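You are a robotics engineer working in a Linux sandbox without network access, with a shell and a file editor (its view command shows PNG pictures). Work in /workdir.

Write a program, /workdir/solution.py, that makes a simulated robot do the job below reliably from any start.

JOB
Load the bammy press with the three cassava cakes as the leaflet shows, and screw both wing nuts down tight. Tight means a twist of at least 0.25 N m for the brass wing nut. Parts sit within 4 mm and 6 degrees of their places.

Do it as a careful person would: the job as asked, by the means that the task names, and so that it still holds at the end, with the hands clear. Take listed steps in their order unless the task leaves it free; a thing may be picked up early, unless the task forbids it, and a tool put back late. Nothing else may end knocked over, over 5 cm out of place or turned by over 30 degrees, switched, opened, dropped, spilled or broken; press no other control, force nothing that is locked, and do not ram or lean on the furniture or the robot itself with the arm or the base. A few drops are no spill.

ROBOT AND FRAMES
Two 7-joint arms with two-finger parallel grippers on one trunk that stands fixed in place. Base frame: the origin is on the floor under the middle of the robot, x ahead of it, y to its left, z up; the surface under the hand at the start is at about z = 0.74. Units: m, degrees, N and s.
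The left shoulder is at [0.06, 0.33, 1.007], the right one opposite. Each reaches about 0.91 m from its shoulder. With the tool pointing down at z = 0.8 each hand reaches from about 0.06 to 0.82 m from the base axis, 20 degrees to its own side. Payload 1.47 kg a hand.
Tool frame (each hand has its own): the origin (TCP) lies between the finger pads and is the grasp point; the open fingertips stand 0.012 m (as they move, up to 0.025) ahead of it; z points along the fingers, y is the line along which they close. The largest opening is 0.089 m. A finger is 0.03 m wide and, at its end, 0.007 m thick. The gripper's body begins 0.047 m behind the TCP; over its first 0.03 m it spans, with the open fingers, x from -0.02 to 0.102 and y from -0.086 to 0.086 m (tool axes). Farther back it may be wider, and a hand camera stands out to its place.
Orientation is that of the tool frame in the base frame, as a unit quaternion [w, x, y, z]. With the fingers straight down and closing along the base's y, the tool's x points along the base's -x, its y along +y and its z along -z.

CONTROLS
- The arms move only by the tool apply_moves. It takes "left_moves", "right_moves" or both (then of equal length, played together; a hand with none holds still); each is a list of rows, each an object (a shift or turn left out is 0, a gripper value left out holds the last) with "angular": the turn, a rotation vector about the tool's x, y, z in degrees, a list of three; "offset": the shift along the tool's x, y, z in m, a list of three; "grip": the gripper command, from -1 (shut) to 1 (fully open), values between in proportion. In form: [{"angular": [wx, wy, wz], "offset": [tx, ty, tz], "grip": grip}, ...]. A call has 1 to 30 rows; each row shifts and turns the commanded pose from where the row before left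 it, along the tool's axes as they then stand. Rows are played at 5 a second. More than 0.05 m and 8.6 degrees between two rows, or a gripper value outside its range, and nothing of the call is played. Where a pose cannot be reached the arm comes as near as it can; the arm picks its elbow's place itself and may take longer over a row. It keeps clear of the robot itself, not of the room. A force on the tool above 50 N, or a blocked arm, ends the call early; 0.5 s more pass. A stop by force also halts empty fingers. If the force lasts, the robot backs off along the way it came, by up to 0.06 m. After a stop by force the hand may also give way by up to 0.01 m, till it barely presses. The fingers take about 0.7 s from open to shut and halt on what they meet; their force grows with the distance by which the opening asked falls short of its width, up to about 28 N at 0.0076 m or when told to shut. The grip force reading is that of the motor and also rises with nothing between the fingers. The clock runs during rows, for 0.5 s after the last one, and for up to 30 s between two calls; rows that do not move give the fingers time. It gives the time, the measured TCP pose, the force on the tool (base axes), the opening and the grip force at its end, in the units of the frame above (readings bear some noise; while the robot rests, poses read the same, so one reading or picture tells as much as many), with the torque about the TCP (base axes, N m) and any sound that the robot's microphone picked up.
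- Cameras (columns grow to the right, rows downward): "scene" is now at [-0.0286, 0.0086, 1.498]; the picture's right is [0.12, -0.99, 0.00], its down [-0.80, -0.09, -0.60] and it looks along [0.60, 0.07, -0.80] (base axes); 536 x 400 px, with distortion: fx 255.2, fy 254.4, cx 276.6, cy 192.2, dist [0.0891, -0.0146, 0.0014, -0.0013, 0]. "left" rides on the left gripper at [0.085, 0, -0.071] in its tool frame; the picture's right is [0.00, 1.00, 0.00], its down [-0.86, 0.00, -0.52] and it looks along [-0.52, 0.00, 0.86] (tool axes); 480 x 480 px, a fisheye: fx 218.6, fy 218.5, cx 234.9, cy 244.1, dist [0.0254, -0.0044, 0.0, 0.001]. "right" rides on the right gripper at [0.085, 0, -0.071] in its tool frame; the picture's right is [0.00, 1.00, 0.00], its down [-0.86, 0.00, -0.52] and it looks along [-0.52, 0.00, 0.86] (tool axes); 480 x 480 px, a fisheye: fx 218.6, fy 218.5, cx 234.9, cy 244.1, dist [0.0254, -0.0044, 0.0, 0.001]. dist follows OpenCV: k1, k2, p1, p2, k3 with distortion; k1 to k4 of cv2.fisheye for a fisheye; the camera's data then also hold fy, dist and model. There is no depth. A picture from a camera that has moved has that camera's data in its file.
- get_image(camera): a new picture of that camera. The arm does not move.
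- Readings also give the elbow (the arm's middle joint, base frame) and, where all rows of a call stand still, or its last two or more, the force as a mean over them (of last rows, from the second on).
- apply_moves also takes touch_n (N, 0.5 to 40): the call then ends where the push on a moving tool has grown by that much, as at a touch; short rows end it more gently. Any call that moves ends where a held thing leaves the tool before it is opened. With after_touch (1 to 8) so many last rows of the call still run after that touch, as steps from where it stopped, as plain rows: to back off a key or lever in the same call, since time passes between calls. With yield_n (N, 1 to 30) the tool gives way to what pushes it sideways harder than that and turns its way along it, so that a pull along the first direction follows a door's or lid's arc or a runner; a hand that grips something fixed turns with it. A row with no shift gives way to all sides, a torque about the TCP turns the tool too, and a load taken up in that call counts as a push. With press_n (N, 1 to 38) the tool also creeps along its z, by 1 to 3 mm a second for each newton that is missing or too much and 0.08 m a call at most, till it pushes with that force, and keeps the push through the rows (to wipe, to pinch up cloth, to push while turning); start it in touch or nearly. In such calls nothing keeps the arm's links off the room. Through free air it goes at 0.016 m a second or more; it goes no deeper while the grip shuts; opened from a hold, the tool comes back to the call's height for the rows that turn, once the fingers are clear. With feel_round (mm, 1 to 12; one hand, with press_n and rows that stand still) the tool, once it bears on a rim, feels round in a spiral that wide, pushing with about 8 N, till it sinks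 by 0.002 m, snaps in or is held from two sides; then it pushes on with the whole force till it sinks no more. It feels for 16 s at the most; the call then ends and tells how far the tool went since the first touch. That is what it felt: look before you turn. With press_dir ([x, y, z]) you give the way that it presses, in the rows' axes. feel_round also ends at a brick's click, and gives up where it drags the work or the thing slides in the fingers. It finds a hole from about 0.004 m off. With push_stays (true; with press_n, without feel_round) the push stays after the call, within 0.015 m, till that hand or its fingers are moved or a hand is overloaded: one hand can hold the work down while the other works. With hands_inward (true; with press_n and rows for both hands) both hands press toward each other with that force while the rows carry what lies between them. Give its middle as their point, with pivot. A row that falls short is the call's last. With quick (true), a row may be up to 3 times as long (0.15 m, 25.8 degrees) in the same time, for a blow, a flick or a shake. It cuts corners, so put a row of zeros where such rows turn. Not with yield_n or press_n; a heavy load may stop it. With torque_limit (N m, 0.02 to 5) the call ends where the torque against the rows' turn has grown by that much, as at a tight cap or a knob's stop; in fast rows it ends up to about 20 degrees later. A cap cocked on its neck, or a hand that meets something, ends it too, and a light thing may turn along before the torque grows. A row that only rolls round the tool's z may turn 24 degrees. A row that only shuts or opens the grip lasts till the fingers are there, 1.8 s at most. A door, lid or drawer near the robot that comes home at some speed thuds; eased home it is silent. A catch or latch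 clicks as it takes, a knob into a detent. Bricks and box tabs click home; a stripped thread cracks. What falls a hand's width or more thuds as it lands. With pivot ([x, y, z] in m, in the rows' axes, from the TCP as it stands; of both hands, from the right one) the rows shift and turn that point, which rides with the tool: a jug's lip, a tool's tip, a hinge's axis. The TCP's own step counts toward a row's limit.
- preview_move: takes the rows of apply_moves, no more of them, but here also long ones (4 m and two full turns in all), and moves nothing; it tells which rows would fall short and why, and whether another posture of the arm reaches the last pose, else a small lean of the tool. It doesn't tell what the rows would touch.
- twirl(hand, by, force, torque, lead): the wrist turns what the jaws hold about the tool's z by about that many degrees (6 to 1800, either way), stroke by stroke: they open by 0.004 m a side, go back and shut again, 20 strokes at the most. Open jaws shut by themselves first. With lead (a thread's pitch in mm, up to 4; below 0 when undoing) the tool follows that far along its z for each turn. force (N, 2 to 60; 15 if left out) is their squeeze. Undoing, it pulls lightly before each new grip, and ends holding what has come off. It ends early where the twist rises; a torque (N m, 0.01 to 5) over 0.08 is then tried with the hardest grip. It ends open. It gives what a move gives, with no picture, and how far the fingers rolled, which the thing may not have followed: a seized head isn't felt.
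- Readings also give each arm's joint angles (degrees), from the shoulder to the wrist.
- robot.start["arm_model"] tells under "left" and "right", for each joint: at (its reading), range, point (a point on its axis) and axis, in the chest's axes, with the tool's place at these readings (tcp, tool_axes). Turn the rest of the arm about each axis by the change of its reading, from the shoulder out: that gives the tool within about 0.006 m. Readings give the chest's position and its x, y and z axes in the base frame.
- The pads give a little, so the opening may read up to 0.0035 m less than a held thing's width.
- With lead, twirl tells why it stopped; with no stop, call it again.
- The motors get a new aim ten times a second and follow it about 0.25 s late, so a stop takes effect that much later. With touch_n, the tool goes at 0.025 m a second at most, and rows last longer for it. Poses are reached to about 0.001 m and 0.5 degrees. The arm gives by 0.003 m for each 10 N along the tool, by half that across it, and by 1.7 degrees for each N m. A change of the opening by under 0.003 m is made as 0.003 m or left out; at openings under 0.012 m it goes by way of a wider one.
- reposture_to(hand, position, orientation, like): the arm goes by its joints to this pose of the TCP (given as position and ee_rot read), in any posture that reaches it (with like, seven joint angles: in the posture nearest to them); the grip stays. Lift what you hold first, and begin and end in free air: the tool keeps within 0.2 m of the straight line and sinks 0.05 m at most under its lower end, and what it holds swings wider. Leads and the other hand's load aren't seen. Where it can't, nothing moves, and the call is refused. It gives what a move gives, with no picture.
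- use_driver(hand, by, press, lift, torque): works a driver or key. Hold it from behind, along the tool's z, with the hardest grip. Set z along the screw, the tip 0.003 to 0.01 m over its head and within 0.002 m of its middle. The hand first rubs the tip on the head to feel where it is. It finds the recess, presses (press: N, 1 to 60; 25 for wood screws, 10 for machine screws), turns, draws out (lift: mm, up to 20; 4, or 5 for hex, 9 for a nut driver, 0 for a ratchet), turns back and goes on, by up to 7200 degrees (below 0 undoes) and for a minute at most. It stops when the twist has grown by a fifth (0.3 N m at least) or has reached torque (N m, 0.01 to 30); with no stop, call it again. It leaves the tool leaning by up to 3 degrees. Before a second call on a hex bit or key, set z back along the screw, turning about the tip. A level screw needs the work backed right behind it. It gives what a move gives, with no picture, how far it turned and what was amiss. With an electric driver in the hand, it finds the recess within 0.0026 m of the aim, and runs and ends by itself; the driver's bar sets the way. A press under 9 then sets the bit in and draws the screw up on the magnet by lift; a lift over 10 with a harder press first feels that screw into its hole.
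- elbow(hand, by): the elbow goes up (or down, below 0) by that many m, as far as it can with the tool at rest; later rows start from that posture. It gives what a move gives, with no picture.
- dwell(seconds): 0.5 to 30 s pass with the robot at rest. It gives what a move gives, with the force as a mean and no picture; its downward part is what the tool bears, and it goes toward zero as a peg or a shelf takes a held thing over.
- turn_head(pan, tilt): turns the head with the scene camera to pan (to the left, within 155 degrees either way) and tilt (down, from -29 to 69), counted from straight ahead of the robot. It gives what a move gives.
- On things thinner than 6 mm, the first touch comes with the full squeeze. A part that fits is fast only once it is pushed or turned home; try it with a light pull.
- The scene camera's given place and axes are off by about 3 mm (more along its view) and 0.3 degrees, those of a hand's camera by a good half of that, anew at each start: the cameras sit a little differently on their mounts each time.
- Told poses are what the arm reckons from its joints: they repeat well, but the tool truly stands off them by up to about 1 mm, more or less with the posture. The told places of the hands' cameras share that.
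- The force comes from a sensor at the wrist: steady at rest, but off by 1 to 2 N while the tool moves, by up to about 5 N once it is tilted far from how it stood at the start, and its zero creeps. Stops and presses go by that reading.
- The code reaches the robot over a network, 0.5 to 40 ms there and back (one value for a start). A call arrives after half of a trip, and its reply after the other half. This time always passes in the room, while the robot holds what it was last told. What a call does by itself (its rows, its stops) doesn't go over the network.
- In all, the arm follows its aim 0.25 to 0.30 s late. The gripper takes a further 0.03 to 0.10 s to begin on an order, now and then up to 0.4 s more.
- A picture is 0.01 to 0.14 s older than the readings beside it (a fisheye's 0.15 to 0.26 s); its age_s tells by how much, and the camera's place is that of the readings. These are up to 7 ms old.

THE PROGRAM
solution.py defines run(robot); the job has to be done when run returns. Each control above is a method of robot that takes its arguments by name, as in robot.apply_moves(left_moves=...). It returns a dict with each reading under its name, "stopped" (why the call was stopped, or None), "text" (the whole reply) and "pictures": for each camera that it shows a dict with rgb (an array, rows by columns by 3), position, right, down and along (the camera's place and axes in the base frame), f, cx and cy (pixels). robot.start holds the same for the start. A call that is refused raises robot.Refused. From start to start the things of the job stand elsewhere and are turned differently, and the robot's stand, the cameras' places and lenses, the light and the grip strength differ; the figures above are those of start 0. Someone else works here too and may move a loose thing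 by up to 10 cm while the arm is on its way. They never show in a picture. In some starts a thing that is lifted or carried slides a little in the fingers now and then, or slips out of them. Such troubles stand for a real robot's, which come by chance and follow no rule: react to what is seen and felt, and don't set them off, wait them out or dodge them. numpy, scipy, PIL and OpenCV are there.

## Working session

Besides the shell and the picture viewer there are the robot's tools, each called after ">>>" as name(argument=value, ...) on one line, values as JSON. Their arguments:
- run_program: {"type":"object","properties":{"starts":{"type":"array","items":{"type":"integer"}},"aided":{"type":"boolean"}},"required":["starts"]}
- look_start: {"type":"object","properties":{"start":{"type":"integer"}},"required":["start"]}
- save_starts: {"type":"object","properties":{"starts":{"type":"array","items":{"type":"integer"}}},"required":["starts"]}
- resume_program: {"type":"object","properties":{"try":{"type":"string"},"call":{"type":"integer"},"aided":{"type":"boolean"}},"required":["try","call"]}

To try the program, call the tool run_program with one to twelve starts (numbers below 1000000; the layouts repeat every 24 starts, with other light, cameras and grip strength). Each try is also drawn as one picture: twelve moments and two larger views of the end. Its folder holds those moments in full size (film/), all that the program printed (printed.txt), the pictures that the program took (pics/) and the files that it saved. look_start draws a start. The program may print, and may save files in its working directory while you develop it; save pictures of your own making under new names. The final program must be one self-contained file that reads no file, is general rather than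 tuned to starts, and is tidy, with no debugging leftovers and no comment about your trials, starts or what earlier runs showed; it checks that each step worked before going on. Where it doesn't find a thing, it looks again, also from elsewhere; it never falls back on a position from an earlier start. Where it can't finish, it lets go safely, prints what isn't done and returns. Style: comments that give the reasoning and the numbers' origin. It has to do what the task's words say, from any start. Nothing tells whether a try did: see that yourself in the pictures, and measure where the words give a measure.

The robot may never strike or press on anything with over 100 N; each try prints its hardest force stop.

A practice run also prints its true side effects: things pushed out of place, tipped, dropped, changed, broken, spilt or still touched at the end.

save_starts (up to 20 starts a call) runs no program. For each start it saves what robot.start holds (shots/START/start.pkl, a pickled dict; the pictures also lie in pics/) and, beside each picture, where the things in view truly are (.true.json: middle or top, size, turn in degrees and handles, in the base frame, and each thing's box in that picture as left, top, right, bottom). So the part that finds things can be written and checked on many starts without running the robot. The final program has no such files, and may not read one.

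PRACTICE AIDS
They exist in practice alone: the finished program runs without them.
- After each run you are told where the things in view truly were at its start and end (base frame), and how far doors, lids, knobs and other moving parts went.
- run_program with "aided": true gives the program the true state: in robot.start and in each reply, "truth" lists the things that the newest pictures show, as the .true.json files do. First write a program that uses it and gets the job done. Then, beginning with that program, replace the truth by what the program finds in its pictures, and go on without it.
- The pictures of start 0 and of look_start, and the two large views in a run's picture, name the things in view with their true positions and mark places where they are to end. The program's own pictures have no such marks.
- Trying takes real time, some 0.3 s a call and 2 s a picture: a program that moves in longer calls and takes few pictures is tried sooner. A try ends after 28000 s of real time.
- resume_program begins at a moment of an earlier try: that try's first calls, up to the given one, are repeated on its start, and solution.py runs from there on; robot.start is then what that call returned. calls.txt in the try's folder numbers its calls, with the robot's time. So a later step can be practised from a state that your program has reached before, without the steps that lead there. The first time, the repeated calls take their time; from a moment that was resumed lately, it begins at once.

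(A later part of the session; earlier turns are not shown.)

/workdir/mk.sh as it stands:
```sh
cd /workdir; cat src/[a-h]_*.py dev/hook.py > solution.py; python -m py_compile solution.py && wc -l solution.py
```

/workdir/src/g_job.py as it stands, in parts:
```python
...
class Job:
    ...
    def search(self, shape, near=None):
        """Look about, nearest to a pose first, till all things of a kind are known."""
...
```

>>> run_program(starts=[298,299,300,301,302,303,304,305,307,310,311,312])

```text
start 298: the program ran to its end; ended at 1026 s after 674 calls; force stops 0; side effects: none; picture: runs/047_start298/film.png
truly, at the start (base frame, m): drip pan middle [0.461, 0.3, 0.749], turned 78.0 degrees; pierced ring middle [0.872, 0.451, 0.759], turned 62.0 degrees; cassava cake middle [0.64, -0.045, 0.76], turned -153.0 degrees; wooden plunger middle [0.747, -0.177, 0.763], turned 105.0 degrees; pierced ring middle [0.708, 0.521, 0.759], turned 63.0 degrees; cassava cake middle [0.774, -0.091, 0.751], turned 91.0 degrees; wooden plunger middle [0.514, 0.101, 0.763], turned 12.0 degrees; pierced ring middle [0.53, 0.513, 0.759], turned -173.0 degrees; cassava cake middle [0.538, 0.012, 0.751], turned -125.0 degrees; wooden plunger middle [0.669, -0.371, 0.763], turned 66.0 degrees; press bar middle [0.769, 0.194, 0.751], turned 87.0 degrees; brass wing nut middle [0.682, 0.411, 0.752], turned -138.0 degrees; brass wing nut middle [0.865, -0.148, 0.752], turned -158.0 degrees; cassava board middle [0.591, -0.178, 0.746], turned -97.0 degrees
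truly, at the end (base frame, m): drip pan middle [0.638, 0.171, 0.779], turned 90.0 degrees; pierced ring middle [0.638, 0.096, 0.793], turned 151.0 degrees; wooden plunger middle [0.638, 0.172, 0.819], turned 166.0 degrees; pierced ring middle [0.638, 0.246, 0.793], turned -117.0 degrees; wooden plunger middle [0.638, 0.246, 0.819], turned 14.0 degrees; pierced ring middle [0.638, 0.171, 0.793], turned 157.0 degrees; wooden plunger middle [0.638, 0.095, 0.819], turned -55.0 degrees; press bar middle [0.638, 0.169, 0.853], turned 90.0 degrees; brass wing nut middle [0.638, 0.318, 0.876], turned -122.0 degrees; brass wing nut middle [0.638, 0.022, 0.876], turned -89.0 degrees
The press is loaded and both wing nuts are tight.

start 299: the program ran to its end; ended at 1264 s after 890 calls; force stops 0; side effects: none; picture: runs/047_start299/film.png
truly, at the start (base frame, m): drip pan middle [0.525, 0.368, 0.749], turned -4.0 degrees; pierced ring middle [0.8, 0.446, 0.759], turned 108.0 degrees; cassava cake middle [0.501, -0.325, 0.763], turned -12.0 degrees; wooden plunger middle [0.595, -0.179, 0.763], turned 153.0 degrees; pierced ring middle [0.54, 0.514, 0.759], turned -134.0 degrees; cassava cake middle [0.411, -0.282, 0.757], turned -25.0 degrees; wooden plunger middle [0.682, -0.234, 0.763], turned 163.0 degrees; pierced ring middle [0.456, 0.152, 0.759], turned -113.0 degrees; cassava cake middle [0.755, -0.302, 0.751], turned 94.0 degrees; wooden plunger middle [0.382, 0.051, 0.763], turned -32.0 degrees; press bar middle [0.746, 0.008, 0.751], turned 83.0 degrees; brass wing nut middle [0.744, 0.533, 0.752], turned 36.0 degrees; brass wing nut middle [0.702, -0.375, 0.752], turned 68.0 degrees; cassava board middle [0.475, -0.209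, 0.746], turned -92.0 degrees
truly, at the end (base frame, m): drip pan middle [0.588, 0.121, 0.779], turned -90.0 degrees; pierced ring middle [0.587, 0.044, 0.793], turned -169.0 degrees; wooden plunger middle [0.589, 0.12, 0.819], turned -88.0 degrees; pierced ring middle [0.589, 0.197, 0.793], turned 122.0 degrees; wooden plunger middle [0.587, 0.045, 0.819], turned 177.0 degrees; pierced ring middle [0.588, 0.12, 0.793], turned -113.0 degrees; wooden plunger middle [0.589, 0.198, 0.819], turned 29.0 degrees; press bar middle [0.587, 0.119, 0.853], turned 90.0 degrees; brass wing nut middle [0.588, 0.268, 0.876], turned -96.0 degrees; brass wing nut middle [0.588, -0.028, 0.876], turned 86.0 degrees; cassava board middle [0.475, -0.209, 0.746], turned -92.0 degrees
Trying again: the left arm did not get where it was sent (stopped in row 21 (left hand): the held thing left the tool; the commanded pose is now the measured one).
Trying again: the right arm did not get where it was sent (stopped in row 19 (right hand): the held thing left the tool; the commanded pose is now the measured one).
The press is loaded and both wing nuts are tight.

start 300: the program ran to its end; ended at 1014 s after 699 calls; force stops 0; side effects: none; picture: runs/047_start300/film.png
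truly, at the start (base frame, m): drip pan middle [0.373, 0.432, 0.749], turned -70.0 degrees; pierced ring middle [0.689, 0.318, 0.759], turned 160.0 degrees; cassava cake middle [0.593, -0.177, 0.759], turned -48.0 degrees; wooden plunger middle [0.748, -0.241, 0.763], turned 47.0 degrees; pierced ring middle [0.382, 0.149, 0.759], turned 28.0 degrees; cassava cake middle [0.448, -0.398, 0.751], turned -101.0 degrees; wooden plunger middle [0.639, -0.391, 0.763], turned -80.0 degrees; pierced ring middle [0.694, 0.427, 0.759], turned -35.0 degrees; cassava cake middle [0.637, -0.481, 0.751], turned 102.0 degrees; wooden plunger middle [0.337, -0.296, 0.763], turned 2.0 degrees; press bar middle [0.746, 0.0, 0.751], turned -110.0 degrees; brass wing nut middle [0.543, 0.442, 0.752], turned -34.0 degrees; brass wing nut middle [0.825, -0.377, 0.752], turned -45.0 degrees; cassava board middle [0.541, -0.303, 0.746], turned -89.0 degrees
truly, at the end (base frame, m): drip pan middle [0.588, 0.019, 0.779], turned -90.0 degrees; pierced ring middle [0.588, 0.02, 0.793], turned 146.0 degrees; wooden plunger middle [0.587, 0.097, 0.819], turned 61.0 degrees; pierced ring middle [0.588, -0.056, 0.793], turned -2.0 degrees; wooden plunger middle [0.588, -0.056, 0.819], turned -64.0 degrees; pierced ring middle [0.588, 0.096, 0.793], turned 158.0 degrees; wooden plunger middle [0.588, 0.021, 0.819], turned 16.0 degrees; press bar middle [0.588, 0.02, 0.853], turned -90.0 degrees; brass wing nut middle [0.588, 0.168, 0.876], turned 26.0 degrees; brass wing nut middle [0.588, -0.128, 0.876], turned 88.0 degrees; cassava board middle [0.54, -0.303, 0.746], turned -89.0 degrees
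Trying again: the ring is not seen to sit in its place.
The press is loaded and both wing nuts are tight.

start 301: the program ran to its end; ended at 880 s after 606 calls; force stops 0; side effects: none; picture: runs/047_start301/film.png
truly, at the start (base frame, m): drip pan middle [0.366, 0.389, 0.749], turned -45.0 degrees; pierced ring middle [0.594, 0.399, 0.759], turned 50.0 degrees; cassava cake middle [0.48, 0.046, 0.751], turned 153.0 degrees; wooden plunger middle [0.655, -0.152, 0.763], turned 98.0 degrees; pierced ring middle [0.571, 0.513, 0.759], turned -163.0 degrees; cassava cake middle [0.745, -0.212, 0.751], turned -44.0 degrees; wooden plunger middle [0.635, -0.344, 0.763], turned -65.0 degrees; pierced ring middle [0.803, 0.396, 0.759], turned -68.0 degrees; cassava cake middle [0.452, -0.284, 0.751], turned -44.0 degrees; wooden plunger middle [0.806, -0.037, 0.763], turned -117.0 degrees; press bar middle [0.698, 0.074, 0.751], turned -83.0 degrees; brass wing nut middle [0.827, 0.181, 0.752], turned -87.0 degrees; brass wing nut middle [0.631, -0.268, 0.752], turned 127.0 degrees; cassava board middle [0.538, -0.215, 0.746], turned -90.0 degrees
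truly, at the end (base frame, m): drip pan middle [0.588, 0.12, 0.779], turned -90.0 degrees; pierced ring middle [0.588, 0.119, 0.793], turned 19.0 degrees; wooden plunger middle [0.589, 0.119, 0.819], turned -144.0 degrees; pierced ring middle [0.589, 0.196, 0.793], turned 168.0 degrees; wooden plunger middle [0.587, 0.046, 0.819], turned -51.0 degrees; pierced ring middle [0.588, 0.045, 0.793], turned 22.0 degrees; wooden plunger middle [0.589, 0.195, 0.819], turned -56.0 degrees; press bar middle [0.587, 0.119, 0.853], turned -90.0 degrees; brass wing nut middle [0.588, 0.268, 0.876], turned -104.0 degrees; brass wing nut middle [0.588, -0.028, 0.876], turned -111.0 degrees; cassava board middle [0.538, -0.215, 0.746], turned -90.0 degrees
The press is loaded and both wing nuts are tight.

start 302: the program ran to its end; ended at 813 s after 562 calls; force stops 0; side effects: none; picture: runs/047_start302/film.png
truly, at the start (base frame, m): drip pan middle [0.473, 0.503, 0.749], turned -116.0 degrees; pierced ring middle [0.821, 0.434, 0.759], turned 157.0 degrees; cassava cake middle [0.485, 0.091, 0.751], turned -88.0 degrees; wooden plunger middle [0.72, -0.198, 0.763], turned 146.0 degrees; pierced ring middle [0.474, 0.232, 0.759], turned 39.0 degrees; cassava cake middle [0.566, -0.34, 0.763], turned -116.0 degrees; wooden plunger middle [0.717, -0.38, 0.763], turned 63.0 degrees; pierced ring middle [0.667, 0.529, 0.759], turned -34.0 degrees; cassava cake middle [0.723, -0.277, 0.751], turned 100.0 degrees; wooden plunger middle [0.324, -0.277, 0.763], turned -22.0 degrees; press bar middle [0.684, 0.102, 0.751], turned -88.0 degrees; brass wing nut middle [0.719, 0.306, 0.752], turned 156.0 degrees; brass wing nut middle [0.771, 0.07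, 0.752], turned 113.0 degrees
truly, at the end (base frame, m): drip pan middle [0.588, 0.12, 0.779], turned -90.0 degrees; pierced ring middle [0.588, 0.045, 0.793], turned -100.0 degrees; wooden plunger middle [0.587, 0.121, 0.819], turned -94.0 degrees; pierced ring middle [0.588, 0.121, 0.793], turned 39.0 degrees; wooden plunger middle [0.588, 0.046, 0.819], turned 78.0 degrees; pierced ring middle [0.588, 0.196, 0.793], turned 146.0 degrees; wooden plunger middle [0.589, 0.195, 0.819], turned -112.0 degrees; press bar middle [0.588, 0.119, 0.853], turned -90.0 degrees; brass wing nut middle [0.588, 0.268, 0.876], turned -98.0 degrees; brass wing nut middle [0.588, -0.028, 0.876], turned 48.0 degrees; cassava board middle [0.557, -0.235, 0.746], turned -84.0 degrees
The press is loaded and both wing nuts are tight.

start 303: the program ran to its end; ended at 1005 s after 678 calls; force stops 0; side effects: none; picture: runs/047_start303/film.png
truly, at the start (base frame, m): drip pan middle [0.397, 0.214, 0.749], turned 13.0 degrees; pierced ring middle [0.673, 0.413, 0.759], turned -92.0 degrees; cassava cake middle [0.483, -0.064, 0.751], turned -19.0 degrees; wooden plunger middle [0.65, -0.206, 0.763], turned 107.0 degrees; pierced ring middle [0.574, 0.431, 0.759], turned -82.0 degrees; cassava cake middle [0.646, -0.387, 0.751], turned -99.0 degrees; wooden plunger middle [0.426, -0.377, 0.763], turned 117.0 degrees; pierced ring middle [0.633, 0.317, 0.759], turned 80.0 degrees; cassava cake middle [0.766, -0.412, 0.751], turned 115.0 degrees; wooden plunger middle [0.799, -0.078, 0.763], turned 178.0 degrees; press bar middle [0.711, 0.016, 0.751], turned -88.0 degrees; brass wing nut middle [0.674, 0.23, 0.752], turned 145.0 degrees; brass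 wing nut middle [0.875, -0.207, 0.752], turned 90.0 degrees; cassava board middle [0.538, -0.315, 0.746], turned -90.0 degrees
truly, at the end (base frame, m): drip pan middle [0.589, 0.019, 0.779], turned -90.0 degrees; pierced ring middle [0.589, 0.019, 0.793], turned -123.0 degrees; wooden plunger middle [0.59, 0.097, 0.819], turned 109.0 degrees; pierced ring middle [0.589, 0.096, 0.793], turned -113.0 degrees; wooden plunger middle [0.59, 0.02, 0.819], turned 146.0 degrees; pierced ring middle [0.59, -0.057, 0.793], turned -116.0 degrees; wooden plunger middle [0.59, -0.056, 0.819], turned -120.0 degrees; press bar middle [0.588, 0.021, 0.853], turned -90.0 degrees; brass wing nut middle [0.588, 0.168, 0.876], turned -127.0 degrees; brass wing nut middle [0.588, -0.128, 0.876], turned -112.0 degrees; cassava board middle [0.538, -0.315, 0.746], turned -90.0 degrees
Trying again: the cake is not where it was.
The press is loaded and both wing nuts are tight.

start 304: the program ran to its end; ended at 1009 s after 702 calls; force stops 0; side effects: none; picture: runs/047_start304/film.png
truly, at the start (base frame, m): drip pan middle [0.492, 0.52, 0.749], turned 15.0 degrees; pierced ring middle [0.727, 0.558, 0.759], turned -152.0 degrees; cassava cake middle [0.686, -0.084, 0.751], turned -110.0 degrees; wooden plunger middle [0.442, 0.081, 0.763], turned -86.0 degrees; pierced ring middle [0.502, 0.685, 0.759], turned -68.0 degrees; cassava cake middle [0.744, -0.209, 0.751], turned -28.0 degrees; wooden plunger middle [0.781, -0.045, 0.763], turned 82.0 degrees; pierced ring middle [0.441, 0.266, 0.759], turned -123.0 degrees; cassava cake middle [0.661, -0.286, 0.751], turned -60.0 degrees; wooden plunger middle [0.696, -0.003, 0.763], turned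 178.0 degrees; press bar middle [0.767, 0.217, 0.751], turned -96.0 degrees; brass wing nut middle [0.691, 0.437, 0.752], turned -154.0 degrees; brass wing nut middle [0.394, -0.068, 0.752], turned 44.0 degrees
truly, at the end (base frame, m): drip pan middle [0.588, 0.221, 0.779], turned -90.0 degrees; pierced ring middle [0.588, 0.144, 0.793], turned -13.0 degrees; wooden plunger middle [0.59, 0.298, 0.819], turned -26.0 degrees; pierced ring middle [0.589, 0.297, 0.793], turned -129.0 degrees; wooden plunger middle [0.587, 0.143, 0.819], turned -37.0 degrees; pierced ring middle [0.588, 0.221, 0.793], turned -124.0 degrees; wooden plunger middle [0.588, 0.222, 0.819], turned -123.0 degrees; press bar middle [0.587, 0.22, 0.853], turned 90.0 degrees; brass wing nut middle [0.588, 0.368, 0.876], turned -133.0 degrees; brass wing nut middle [0.588, 0.072, 0.876], turned 33.0 degrees
The press is loaded and both wing nuts are tight.

start 305: the program ran to its end; ended at 884 s after 614 calls; force stops 0; side effects: none; picture: runs/047_start305/film.png
truly, at the start (base frame, m): drip pan middle [0.4, 0.145, 0.749], turned 81.0 degrees; pierced ring middle [0.642, 0.576, 0.759], turned 170.0 degrees; cassava cake middle [0.56, -0.094, 0.763], turned 163.0 degrees; wooden plunger middle [0.648, -0.119, 0.763], turned 52.0 degrees; pierced ring middle [0.504, 0.529, 0.759], turned -178.0 degrees; cassava cake middle [0.439, -0.189, 0.751], turned 22.0 degrees; wooden plunger middle [0.758, -0.308, 0.763], turned -33.0 degrees; pierced ring middle [0.837, 0.453, 0.759], turned -123.0 degrees; cassava cake middle [0.573, -0.334, 0.763], turned -95.0 degrees; wooden plunger middle [0.769, -0.027, 0.763], turned 68.0 degrees; press bar middle [0.737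, 0.19, 0.751], turned -91.0 degrees; brass wing nut middle [0.636, 0.331, 0.752], turned 125.0 degrees; brass wing nut middle [0.63, -0.241, 0.752], turned 55.0 degrees; cassava board middle [0.538, -0.216, 0.746], turned -90.0 degrees
truly, at the end (base frame, m): drip pan middle [0.587, 0.121, 0.779], turned 90.0 degrees; pierced ring middle [0.587, 0.198, 0.793], turned 50.0 degrees; wooden plunger middle [0.586, 0.12, 0.819], turned 170.0 degrees; pierced ring middle [0.587, 0.121, 0.793], turned 137.0 degrees; wooden plunger middle [0.586, 0.046, 0.819], turned -6.0 degrees; pierced ring middle [0.587, 0.045, 0.793], turned -34.0 degrees; wooden plunger middle [0.587, 0.198, 0.819], turned 126.0 degrees; press bar middle [0.587, 0.121, 0.853], turned -90.0 degrees; brass wing nut middle [0.588, 0.268, 0.876], turned 52.0 degrees; brass wing nut middle [0.588, -0.028, 0.876], turned 113.0 degrees; cassava board middle [0.538, -0.216, 0.746], turned -90.0 degrees
The press is loaded and both wing nuts are tight.

start 307: the program ran to its end; ended at 1077 s after 735 calls; force stops 0; side effects: none; picture: runs/047_start307/film.png
truly, at the start (base frame, m): drip pan middle [0.408, 0.336, 0.749], turned 57.0 degrees; pierced ring middle [0.623, 0.408, 0.759], turned 151.0 degrees; cassava cake middle [0.414, -0.129, 0.763], turned -147.0 degrees; wooden plunger middle [0.619, -0.204, 0.763], turned -179.0 degrees; pierced ring middle [0.756, 0.414, 0.759], turned 63.0 degrees; cassava cake middle [0.742, -0.356, 0.751], turned 89.0 degrees; wooden plunger middle [0.745, -0.248, 0.763], turned 126.0 degrees; pierced ring middle [0.671, 0.318, 0.759], turned 88.0 degrees; cassava cake middle [0.386, 0.001, 0.751], turned -131.0 degrees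; wooden plunger middle [0.902, -0.214, 0.763], turned -106.0 degrees; press bar middle [0.718, 0.07, 0.751], turned -90.0 degrees; brass wing nut middle [0.67, 0.052, 0.752], turned -74.0 degrees; brass wing nut middle [0.697, -0.169, 0.752], turned 104.0 degrees; cassava board middle [0.422, -0.168, 0.746], turned -96.0 degrees
truly, at the end (base frame, m): drip pan middle [0.588, 0.071, 0.779], turned 90.0 degrees; pierced ring middle [0.588, 0.146, 0.793], turned -29.0 degrees; wooden plunger middle [0.587, 0.07, 0.819], turned -58.0 degrees; pierced ring middle [0.587, -0.005, 0.793], turned -147.0 degrees; wooden plunger middle [0.587, -0.004, 0.819], turned 143.0 degrees; pierced ring middle [0.587, 0.07, 0.793], turned 72.0 degrees; wooden plunger middle [0.588, 0.146, 0.819], turned 132.0 degrees; press bar middle [0.588, 0.07, 0.853], turned -90.0 degrees; brass wing nut middle [0.588, 0.218, 0.876], turned 16.0 degrees; brass wing nut middle [0.588, -0.078, 0.876], turned -117.0 degrees; cassava board middle [0.422, -0.168, 0.746], turned -96.0 degrees
Trying again: the bar is not where it was.
Trying again: the bar is not where it was.
The press is loaded and both wing nuts are tight.

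start 310: the program ran to its end; ended at 934 s after 636 calls; force stops 0; side effects: none; picture: runs/047_start310/film.png
truly, at the start (base frame, m): drip pan middle [0.447, 0.421, 0.749], turned -4.0 degrees; pierced ring middle [0.577, 0.266, 0.759], turned -21.0 degrees; cassava cake middle [0.457, -0.217, 0.751], turned -152.0 degrees; wooden plunger middle [0.65, -0.309, 0.763], turned -140.0 degrees; pierced ring middle [0.733, 0.358, 0.759], turned -93.0 degrees; cassava cake middle [0.594, -0.471, 0.759], turned 29.0 degrees; wooden plunger middle [0.426, -0.417, 0.763], turned 12.0 degrees; pierced ring middle [0.873, 0.397, 0.759], turned 15.0 degrees; cassava cake middle [0.744, -0.337, 0.751], turned 72.0 degrees; wooden plunger middle [0.668, -0.219, 0.763], turned -149.0 degrees; press bar middle [0.714, 0.066, 0.751], turned -92.0 degrees; brass wing nut middle [0.787, -0.027, 0.752], turned 75.0 degrees; brass wing nut middle [0.472, -0.132, 0.752], turned 72.0 degrees; cassava board middle [0.554, -0.33, 0.746], turned -89.0 degrees
truly, at the end (base frame, m): drip pan middle [0.589, 0.019, 0.779], turned -90.0 degrees; pierced ring middle [0.589, 0.02, 0.793], turned -51.0 degrees; wooden plunger middle [0.588, 0.021, 0.819], turned -125.0 degrees; pierced ring middle [0.588, 0.096, 0.793], turned -110.0 degrees; wooden plunger middle [0.59, -0.056, 0.819], turned 41.0 degrees; pierced ring middle [0.589, -0.056, 0.793], turned 104.0 degrees; wooden plunger middle [0.588, 0.097, 0.819], turned -30.0 degrees; press bar middle [0.588, 0.02, 0.853], turned -90.0 degrees; brass wing nut middle [0.588, -0.128, 0.876], turned -114.0 degrees; brass wing nut middle [0.588, 0.168, 0.876], turned 69.0 degrees; cassava board middle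 [0.554, -0.33, 0.746], turned -89.0 degrees
The press is loaded and both wing nuts are tight.

start 311: the program ran to its end; ended at 925 s after 628 calls; force stops 0; side effects: none; picture: runs/047_start311/film.png
truly, at the start (base frame, m): drip pan middle [0.431, 0.373, 0.749], turned 81.0 degrees; pierced ring middle [0.689, 0.528, 0.759], turned 70.0 degrees; cassava cake middle [0.746, -0.391, 0.751], turned 179.0 degrees; wooden plunger middle [0.477, -0.149, 0.763], turned 21.0 degrees; pierced ring middle [0.796, 0.36, 0.759], turned -5.0 degrees; cassava cake middle [0.567, -0.474, 0.763], turned -80.0 degrees; wooden plunger middle [0.363, -0.254, 0.763], turned 168.0 degrees; pierced ring middle [0.569, 0.377, 0.759], turned 97.0 degrees; cassava cake middle [0.832, -0.251, 0.751], turned -144.0 degrees; wooden plunger middle [0.745, -0.299, 0.763], turned -52.0 degrees; press bar middle [0.723, 0.058, 0.751], turned 96.0 degrees; brass wing nut middle [0.645, 0.333, 0.752], turned 21.0 degrees; brass wing nut middle [0.825, 0.098, 0.752], turned -39.0 degrees
truly, at the end (base frame, m): drip pan middle [0.588, 0.021, 0.779], turned 90.0 degrees; pierced ring middle [0.589, 0.097, 0.793], turned -110.0 degrees; wooden plunger middle [0.589, 0.098, 0.819], turned 19.0 degrees; pierced ring middle [0.587, -0.056, 0.793], turned 101.0 degrees; wooden plunger middle [0.588, 0.022, 0.819], turned 167.0 degrees; pierced ring middle [0.588, 0.021, 0.793], turned 81.0 degrees; wooden plunger middle [0.587, -0.055, 0.819], turned -37.0 degrees; press bar middle [0.589, 0.019, 0.853], turned 90.0 degrees; brass wing nut middle [0.588, 0.168, 0.876], turned 52.0 degrees; brass wing nut middle [0.588, -0.128, 0.876], turned 67.0 degrees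; cassava board middle [0.57, -0.347, 0.746], turned -90.0 degrees
The press is loaded and both wing nuts are tight.

start 312: the program ran to its end; ended at 843 s after 572 calls; force stops 0; side effects: none; picture: runs/047_start312/film.png
truly, at the start (base frame, m): drip pan middle [0.484, 0.473, 0.749], turned -19.0 degrees; pierced ring middle [0.731, 0.635, 0.759], turned 31.0 degrees; cassava cake middle [0.485, -0.184, 0.763], turned -124.0 degrees; wooden plunger middle [0.41, 0.026, 0.763], turned 43.0 degrees; pierced ring middle [0.731, 0.406, 0.759], turned -16.0 degrees; cassava cake middle [0.363, -0.275, 0.751], turned -43.0 degrees; wooden plunger middle [0.69, -0.141, 0.763], turned 129.0 degrees; pierced ring middle [0.503, 0.205, 0.759], turned 124.0 degrees; cassava cake middle [0.735, -0.341, 0.751], turned 23.0 degrees; wooden plunger middle [0.61, -0.407, 0.763], turned -11.0 degrees; press bar middle [0.699, 0.102, 0.751], turned -90.0 degrees; brass wing nut middle [0.723, 0.491, 0.752], turned -34.0 degrees; brass wing nut middle [0.798, -0.079, 0.752], turned -146.0 degrees; cassava board middle [0.471, -0.192, 0.746], turned -111.0 degrees
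truly, at the end (base frame, m): drip pan middle [0.587, 0.12, 0.779], turned -90.0 degrees; pierced ring middle [0.588, 0.044, 0.793], turned 106.0 degrees; wooden plunger middle [0.587, 0.197, 0.819], turned 102.0 degrees; pierced ring middle [0.587, 0.196, 0.793], turned -32.0 degrees; wooden plunger middle [0.588, 0.121, 0.819], turned -109.0 degrees; pierced ring middle [0.587, 0.12, 0.793], turned 34.0 degrees; wooden plunger middle [0.589, 0.045, 0.819], turned 17.0 degrees; press bar middle [0.587, 0.12, 0.853], turned -90.0 degrees; brass wing nut middle [0.588, 0.268, 0.876], turned 75.0 degrees; brass wing nut middle [0.588, -0.028, 0.876], turned -114.0 degrees; cassava board middle [0.471, -0.192, 0.746], turned -111.0 degrees
The press is loaded and both wing nuts are tight.
```

View /workdir/runs/047_start299/film.png

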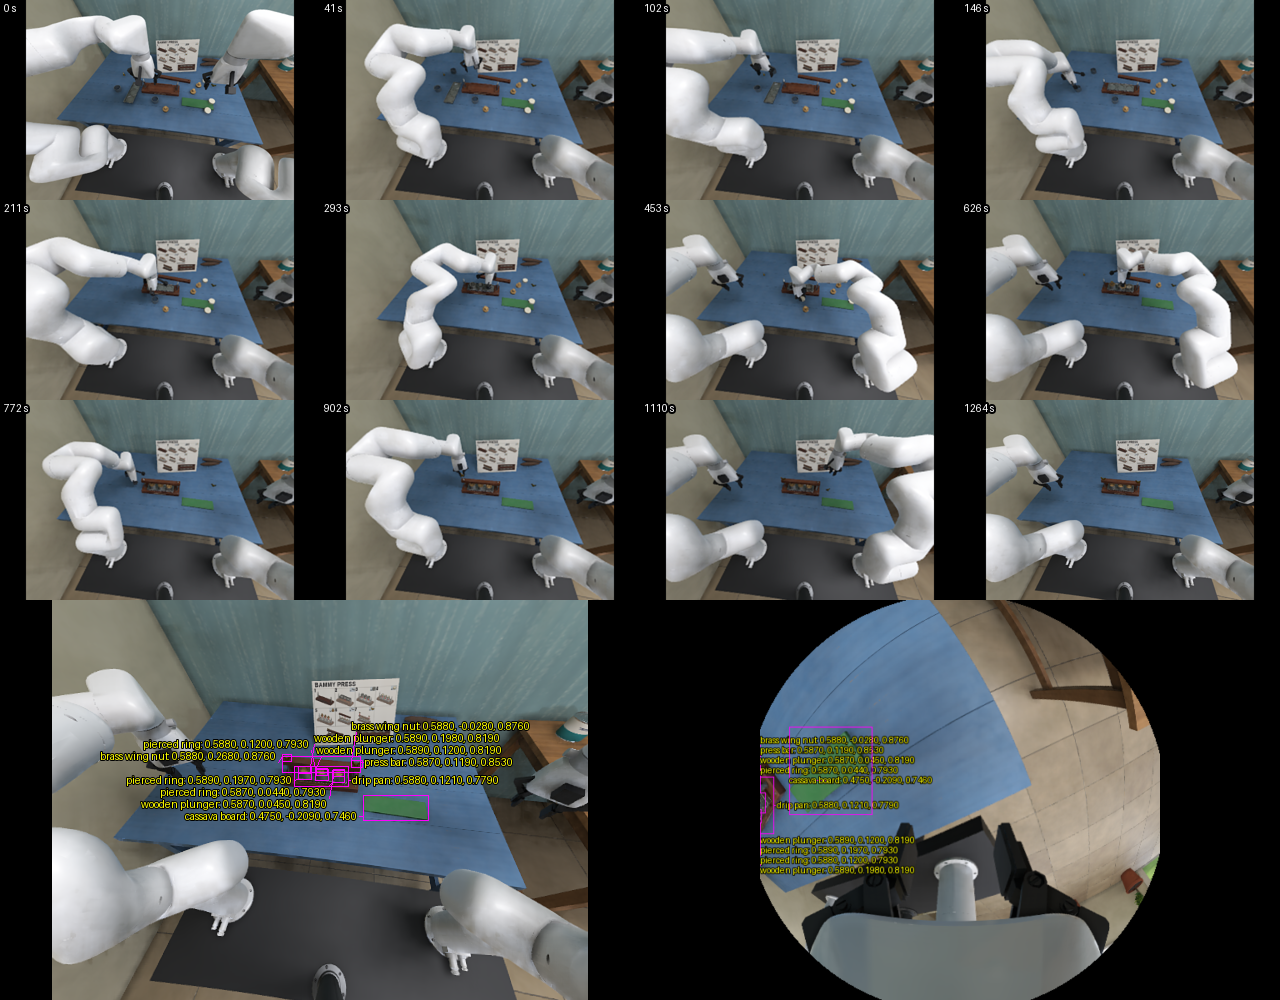

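```bash
cd /workdir && echo 299; python dev/seq.py 047_start299 'range(16,140)' | awk '{print $1,$2,$3,$4,$5,$6,$7,$8,$9}' | sed 's/\. / /g' | paste - - - | cut -c1-170
```

```text
299
16 #61 104.9 arrad l [522 369 881.] z	17 #65 108.7 aad l [522 370 805.] z	18 #71 116.3 aaaad l [521 370 785.] z
19 #75 126.3 aad l [585 122 918.] z	20 #81 134.8 aaaad l [587 123 842.] z	21 #86 142.3 arad l [538 517 897.] z
22 #90 146.4 aad l [538 516 821.] z	23 #96 154.0 aaaad l [538 517 802.] z	24 #99 159.9 ad l [520 230 855.] z
25 #106 166.8 aaarad l [519 230 928.] z	26 #111 173.8 arad l [519 231 929.] z	27 #116 180.4 arad l [496 254 898.] z
28 #120 184.3 aad l [496 253 822.] z	29 #126 192.0 aaaad l [496 254 801.] z	30 #129 199.1 ad l [585 199 844.] z
31 #135 206.0 aaaad l [587 198 856.] z	32 #140 211.5 arad l [454 154 897.] z	33 #144 215.8 aad l [453 155 821.] z
34 #150 223.2 aaaad l [453 155 801.] z	35 #153 226.7 ad l [587 123 859.] z	36 #159 234.7 aaaad l [588 122 855.] z
37 #164 242.9 arad l [770 449 896.] z	38 #168 247.6 aad l [786 448 824.] z	39 #174 255.2 aaaad l [795 447 805.] z
40 #183 269.6 aaaaarad l [720 245 896.] z	41 #187 273.3 aad l [721 245 822.] z	42 #193 280.8 aaaad l [719 244 801.] z
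43 #196 287.1 ad l [586 48 866.] z	44 #203 294.9 aaaaad l [587 47 843.] z	45 #210 303.9 aaaaad l [586 47 843.] z
46 #217 312.4 aaaaad l [587 47 844.] z	47 #224 320.9 aaaaad l [587 47 843.] z	48 #231 329.3 aaaaad l [587 47 843.] z
49 #238 337.7 aaaaad l [587 47 842.] z	50 #245 346.2 aaaaad l [587 47 842.] z	51 #252 354.7 aaaaad l [587 48 843.] z
52 #259 363.0 aaaaad l [587 47 843.] z	53 #265 369.6 aaaad l [587 48 843.] z	54 #271 376.8 aaaad l [587 47 844.] z
55 #278 386.1 aaaaad l [586 47 849.] z	56 #285 394.5 aaaaad l [586 48 850.] z	57 #292 403.2 aaaaad l [586 48 850.] z
58 #298 410.8 aaaad l [586 45 860.] z	59 #304 421.0 arrad r [ 416 -283 931.]	60 #309 428.1 arad r [ 415 -283 930.]
61 #314 433.1 arad r [ 400 -284 899.]	62 #318 437.4 aad r [ 404 -283 823.]	63 #326 447.2 aaaadad r [ 409 -284 805.]
64 #336 467.9 aaaaarrad l [471 94 888.] z	65 #340 472.3 aad l [468 94 813.] z	66 #348 482.2 aaaadad l [469 93 793.] z
67 #351 485.9 ad l [588 199 861.] z	68 #357 492.4 aaaad l [587 198 881.] z	69 #363 503.1 arrad r [ 755 -303 890.]
70 #367 507.1 aad r [ 756 -304 815.]	71 #375 517.1 aaaadad r [ 756 -304 794.]	72 #378 524.0 ad r [590 119 864.] z
73 #384 530.2 aaaad r [590 118 883.] z	74 #389 537.0 arad r [ 503 -326 901.]	75 #393 541.0 aad r [ 502 -326 827.]
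76 #401 550.2 aaaadad r [ 503 -327 807.]	77 #404 557.2 ad r [588 42 863.] z	78 #410 563.7 aaaad r [588 42 883.] z
79 #416 574.3 arrad l [380 53 904.] z	80 #420 578.1 aad l [379 54 830.] z	81 #426 584.9 aaaad l [379 53 809.] z
82 #429 590.2 ad l [588 199 875.] z	83 #435 597.7 aaaad l [588 198 885.] z	84 #441 607.8 arrad r [ 598 -179 906.]
85 #445 611.8 aad r [ 595 -180 831.]	86 #451 618.9 aaaad r [ 595 -179 811.]	87 #455 628.1 aad r [591 119 881.] z
88 #461 635.5 aaaad r [590 118 890.] z	89 #466 642.6 arad r [ 684 -238 906.]	90 #470 646.7 aad r [ 682 -237 831.]
91 #476 653.7 aaaad r [ 683 -237 811.]	92 #479 659.3 ad r [587 42 880.] z	93 #485 666.6 aaaad r [588 43 892.] z
94 #490 672.1 arad r [719 -46 882.] z	95 #494 676.2 aad r [735 -16 814.] z	96 #500 683.9 aaaad r [744 0 797.] z
97 #510 700.7 aaaaarrad l [695 121 885.] z	98 #514 704.8 aad l [698 122 810.] z	99 #520 712.2 aaaad l [697 123 789.] z
100 #523 717.1 ad l [467 124 890.] z	101 #529 728.7 aaaad l [586 122 912.] z	102 #534 734.6 arad l [721 554 887.] z
103 #538 738.4 aad l [732 544 812.] z	104 #544 745.8 aaaad l [739 537 792.] z	105 #553 762.1 aaaaarad l [619 371 886.] z
106 #557 766.2 aad l [616 370 811.] z	107 #563 773.4 aaaad l [616 371 792.] z	108 #566 780.1 ad l [583 270 924.] z
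109 #574 792.3 aaaaaad l [586 270 925.] z	110 #582 804.7 aaaaaad l [586 270 928.] z	111 #590 817.2 aaaaaad l [586 270 927.] z
112 #598 829.9 aaaaaad l [587 269 928.] z	113 #606 842.4 aaaaaad l [586 269 927.] z	114 #614 855.1 aaaaaad l [586 269 927.] z
115 #622 867.8 aaaaaad l [587 270 927.] z	116 #630 880.5 aaaaaad l [586 270 927.] z	117 #638 893.1 aaaaaad l [587 270 928.] z
118 #646 905.8 aaaaaad l [586 270 927.] z	119 #654 918.0 aaaaaad l [586 270 927.] z	120 #662 930.6 aaaaaad l [587 270 927.] z
121 #670 943.2 aaaaaad l [586 270 928.] z	122 #754 1074.5 83 calls r [ 703 -376.	123 #758 1079.2 aad r [ 703 -376 813.]
124 #764 1086.2 aaaad r [ 703 -376 793.]	125 #767 1091.6 ad r [611 -99 891.] z	126 #774 1100.2 aaarad r [ 612 -100 930.]
127 #779 1107.5 arad r [ 612 -101 930.]	128 #784 1113.0 arad r [ 619 -135 889.]	129 #788 1117.2 aad r [ 620 -134 813.]
130 #794 1124.4 aaaad r [ 619 -135 791.]	131 #797 1128.2 ad r [591 -30 932.] z	
```

```bash
cd /workdir && for s in 298 299 300 301 302 303 304 305 307 310 311 312; do python dev/seq.py 047_start$s 'range(16,200)' | python -c "
import sys,re,numpy as np
rows=[]
for l in sys.stdin:
    m=re.search(r' ([lr]) \[([^\]]*)\]',l); rows.append((int(l.split()[0]),m.group(1),np.array(m.group(2).split(),float)))
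out=[];i=0
while i<len(rows):
    j=i
    while j+1<len(rows) and np.linalg.norm((rows[j+1][2]-rows[i][2])[:2])<6 and abs(rows[j+1][2][2]-rows[j][2][2])<8: j+=1
    if j-i>=2: out.append('%d-%d %s %s'%(rows[i][0],rows[j][0],rows[i][1],rows[i][2]))
    i=j+1
print($s,out)"; done; python dev/seq.py 047_start299 '[]' '[41,42,43,44,56,106,107,108,109,121]'
```

```text
298 []
299 ['44-57 l [587.  47. 843.]', '108-121 l [583. 270. 924.]']
300 ['34-40 l [588. -53. 846.]']
301 []
302 []
303 ['92-98 r [ 586. -126.  926.]']
304 ['38-42 l [587. 145. 843.]']
305 []
307 ['38-42 l [587.  -4. 843.]', '94-99 l [586. 220. 923.]']
310 []
311 []
312 []
```

View /workdir/v/a.png

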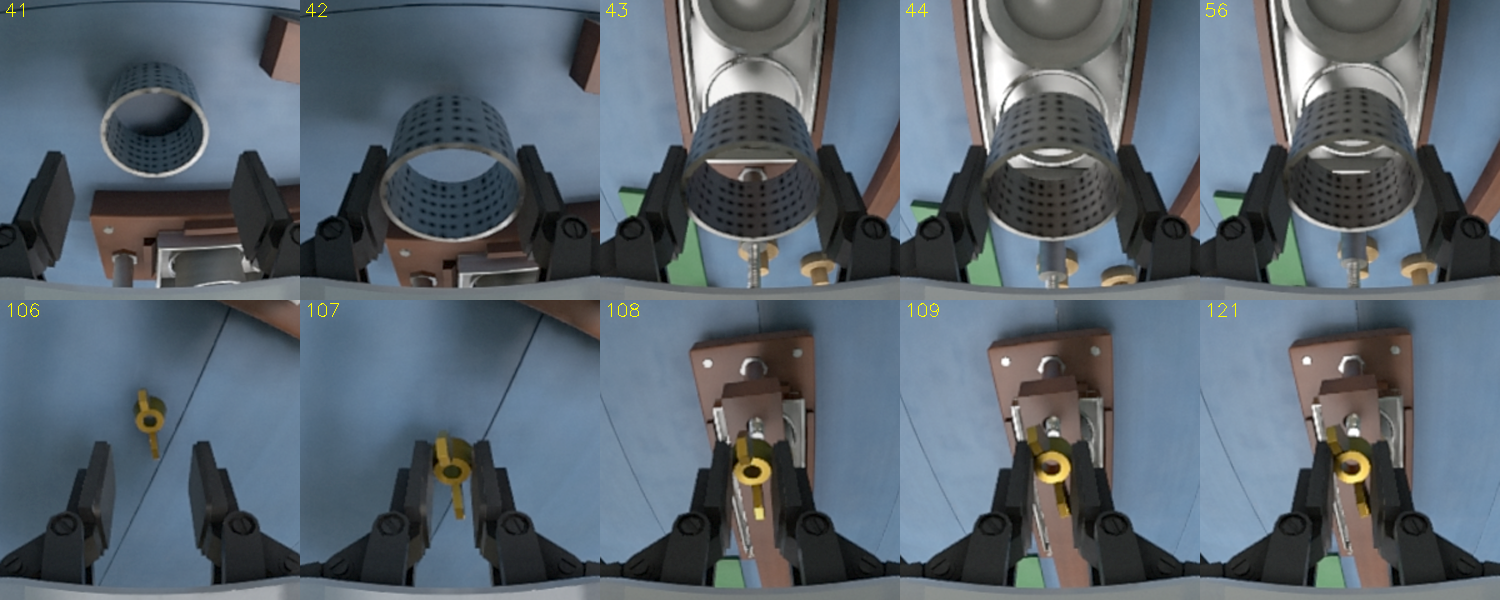

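```bash
cd /workdir && sh mk.sh
```

```text
1844 solution.py
```

>>> run_program(starts=[299,300,307], aided=true)

```text
start 299: the program ran to its end; ended at 1498 s after 1016 calls; force stops 0; side effects: none; picture: runs/048_start299/film.png
truly, at the start (base frame, m): drip pan middle [0.525, 0.368, 0.749], turned -4.0 degrees; pierced ring middle [0.8, 0.446, 0.759], turned 108.0 degrees; cassava cake middle [0.501, -0.325, 0.763], turned -12.0 degrees; wooden plunger middle [0.595, -0.179, 0.763], turned 153.0 degrees; pierced ring middle [0.54, 0.514, 0.759], turned -134.0 degrees; cassava cake middle [0.411, -0.282, 0.757], turned -25.0 degrees; wooden plunger middle [0.682, -0.234, 0.763], turned 163.0 degrees; pierced ring middle [0.456, 0.152, 0.759], turned -113.0 degrees; cassava cake middle [0.755, -0.302, 0.751], turned 94.0 degrees; wooden plunger middle [0.382, 0.051, 0.763], turned -32.0 degrees; press bar middle [0.746, 0.008, 0.751], turned 83.0 degrees; brass wing nut middle [0.744, 0.533, 0.752], turned 36.0 degrees; brass wing nut middle [0.702, -0.375, 0.752], turned 68.0 degrees; cassava board middle [0.475, -0.209, 0.746], turned -92.0 degrees
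truly, at the end (base frame, m): drip pan middle [0.588, 0.121, 0.779], turned -90.0 degrees; pierced ring middle [0.587, 0.045, 0.793], turned -163.0 degrees; wooden plunger middle [0.59, 0.12, 0.819], turned -87.0 degrees; pierced ring middle [0.589, 0.197, 0.793], turned -165.0 degrees; wooden plunger middle [0.588, 0.046, 0.819], turned 173.0 degrees; pierced ring middle [0.589, 0.12, 0.793], turned -114.0 degrees; wooden plunger middle [0.589, 0.198, 0.819], turned 28.0 degrees; press bar middle [0.589, 0.119, 0.853], turned 90.0 degrees; brass wing nut middle [0.588, 0.268, 0.876], turned -108.0 degrees; brass wing nut middle [0.588, -0.028, 0.876], turned -88.0 degrees; cassava board middle [0.476, -0.209, 0.746], turned -92.0 degrees
Trying again: the pan is not where it was.
Trying again: the right arm did not get where it was sent (stopped in row 8 (right hand): the held thing left the tool; the commanded pose is now the measured one).
Trying again: no nut can be taken.
Trying again: no nut can be taken.
Trying again: the nut lies otherwise than was thought.
Trying again: the nut lies otherwise than was thought.
Trying again: the nut is not where it was.
Trying again: no nut can be taken.
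Trying again: no nut can be taken.
Trying again: the right arm did not get where it was sent (stopped in row 5 (right hand): the held thing left the tool; the commanded pose is now the measured one).
The press is loaded and both wing nuts are tight.
real time 1521 pictures 155

start 300: the program ran to its end; ended at 987 s after 676 calls; force stops 0; side effects: none; picture: runs/048_start300/film.png
truly, at the start (base frame, m): drip pan middle [0.373, 0.432, 0.749], turned -70.0 degrees; pierced ring middle [0.689, 0.318, 0.759], turned 160.0 degrees; cassava cake middle [0.593, -0.177, 0.759], turned -48.0 degrees; wooden plunger middle [0.748, -0.241, 0.763], turned 47.0 degrees; pierced ring middle [0.382, 0.149, 0.759], turned 28.0 degrees; cassava cake middle [0.448, -0.398, 0.751], turned -101.0 degrees; wooden plunger middle [0.639, -0.391, 0.763], turned -80.0 degrees; pierced ring middle [0.694, 0.427, 0.759], turned -35.0 degrees; cassava cake middle [0.637, -0.481, 0.751], turned 102.0 degrees; wooden plunger middle [0.337, -0.296, 0.763], turned 2.0 degrees; press bar middle [0.746, 0.0, 0.751], turned -110.0 degrees; brass wing nut middle [0.543, 0.442, 0.752], turned -34.0 degrees; brass wing nut middle [0.825, -0.377, 0.752], turned -45.0 degrees; cassava board middle [0.541, -0.303, 0.746], turned -89.0 degrees
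truly, at the end (base frame, m): drip pan middle [0.587, 0.02, 0.779], turned -90.0 degrees; pierced ring middle [0.587, 0.02, 0.793], turned 146.0 degrees; wooden plunger middle [0.588, 0.098, 0.819], turned 60.0 degrees; pierced ring middle [0.587, -0.055, 0.793], turned -151.0 degrees; wooden plunger middle [0.587, -0.054, 0.819], turned -65.0 degrees; pierced ring middle [0.588, 0.097, 0.793], turned 144.0 degrees; wooden plunger middle [0.588, 0.02, 0.819], turned 15.0 degrees; press bar middle [0.587, 0.019, 0.853], turned -90.0 degrees; brass wing nut middle [0.588, 0.168, 0.876], turned 60.0 degrees; brass wing nut middle [0.588, -0.128, 0.876], turned 108.0 degrees; cassava board middle [0.54, -0.303, 0.746], turned -89.0 degrees
Trying again: the ring is not where it was.
The press is loaded and both wing nuts are tight.
real time 882 pictures 102

start 307: the program ran to its end; ended at 1137 s after 787 calls; force stops 0; side effects: none; picture: runs/048_start307/film.png
truly, at the start (base frame, m): drip pan middle [0.408, 0.336, 0.749], turned 57.0 degrees; pierced ring middle [0.623, 0.408, 0.759], turned 151.0 degrees; cassava cake middle [0.414, -0.129, 0.763], turned -147.0 degrees; wooden plunger middle [0.619, -0.204, 0.763], turned -179.0 degrees; pierced ring middle [0.756, 0.414, 0.759], turned 63.0 degrees; cassava cake middle [0.742, -0.356, 0.751], turned 89.0 degrees; wooden plunger middle [0.745, -0.248, 0.763], turned 126.0 degrees; pierced ring middle [0.671, 0.318, 0.759], turned 88.0 degrees; cassava cake middle [0.386, 0.001, 0.751], turned -131.0 degrees; wooden plunger middle [0.902, -0.214, 0.763], turned -106.0 degrees; press bar middle [0.718, 0.07, 0.751], turned -90.0 degrees; brass wing nut middle [0.67, 0.052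, 0.752], turned -74.0 degrees; brass wing nut middle [0.697, -0.169, 0.752], turned 104.0 degrees; cassava board middle [0.422, -0.168, 0.746], turned -96.0 degrees
truly, at the end (base frame, m): drip pan middle [0.588, 0.069, 0.779], turned 89.0 degrees; pierced ring middle [0.589, 0.145, 0.793], turned -14.0 degrees; wooden plunger middle [0.588, 0.068, 0.819], turned -59.0 degrees; pierced ring middle [0.587, -0.007, 0.793], turned -148.0 degrees; wooden plunger middle [0.587, -0.006, 0.819], turned 142.0 degrees; pierced ring middle [0.588, 0.069, 0.793], turned 73.0 degrees; wooden plunger middle [0.589, 0.145, 0.819], turned 133.0 degrees; press bar middle [0.587, 0.07, 0.853], turned -90.0 degrees; brass wing nut middle [0.588, 0.218, 0.876], turned 69.0 degrees; brass wing nut middle [0.588, -0.078, 0.876], turned -111.0 degrees; cassava board middle [0.422, -0.168, 0.746], turned -96.0 degrees
The press is loaded and both wing nuts are tight.
real time 1030 pictures 114
```

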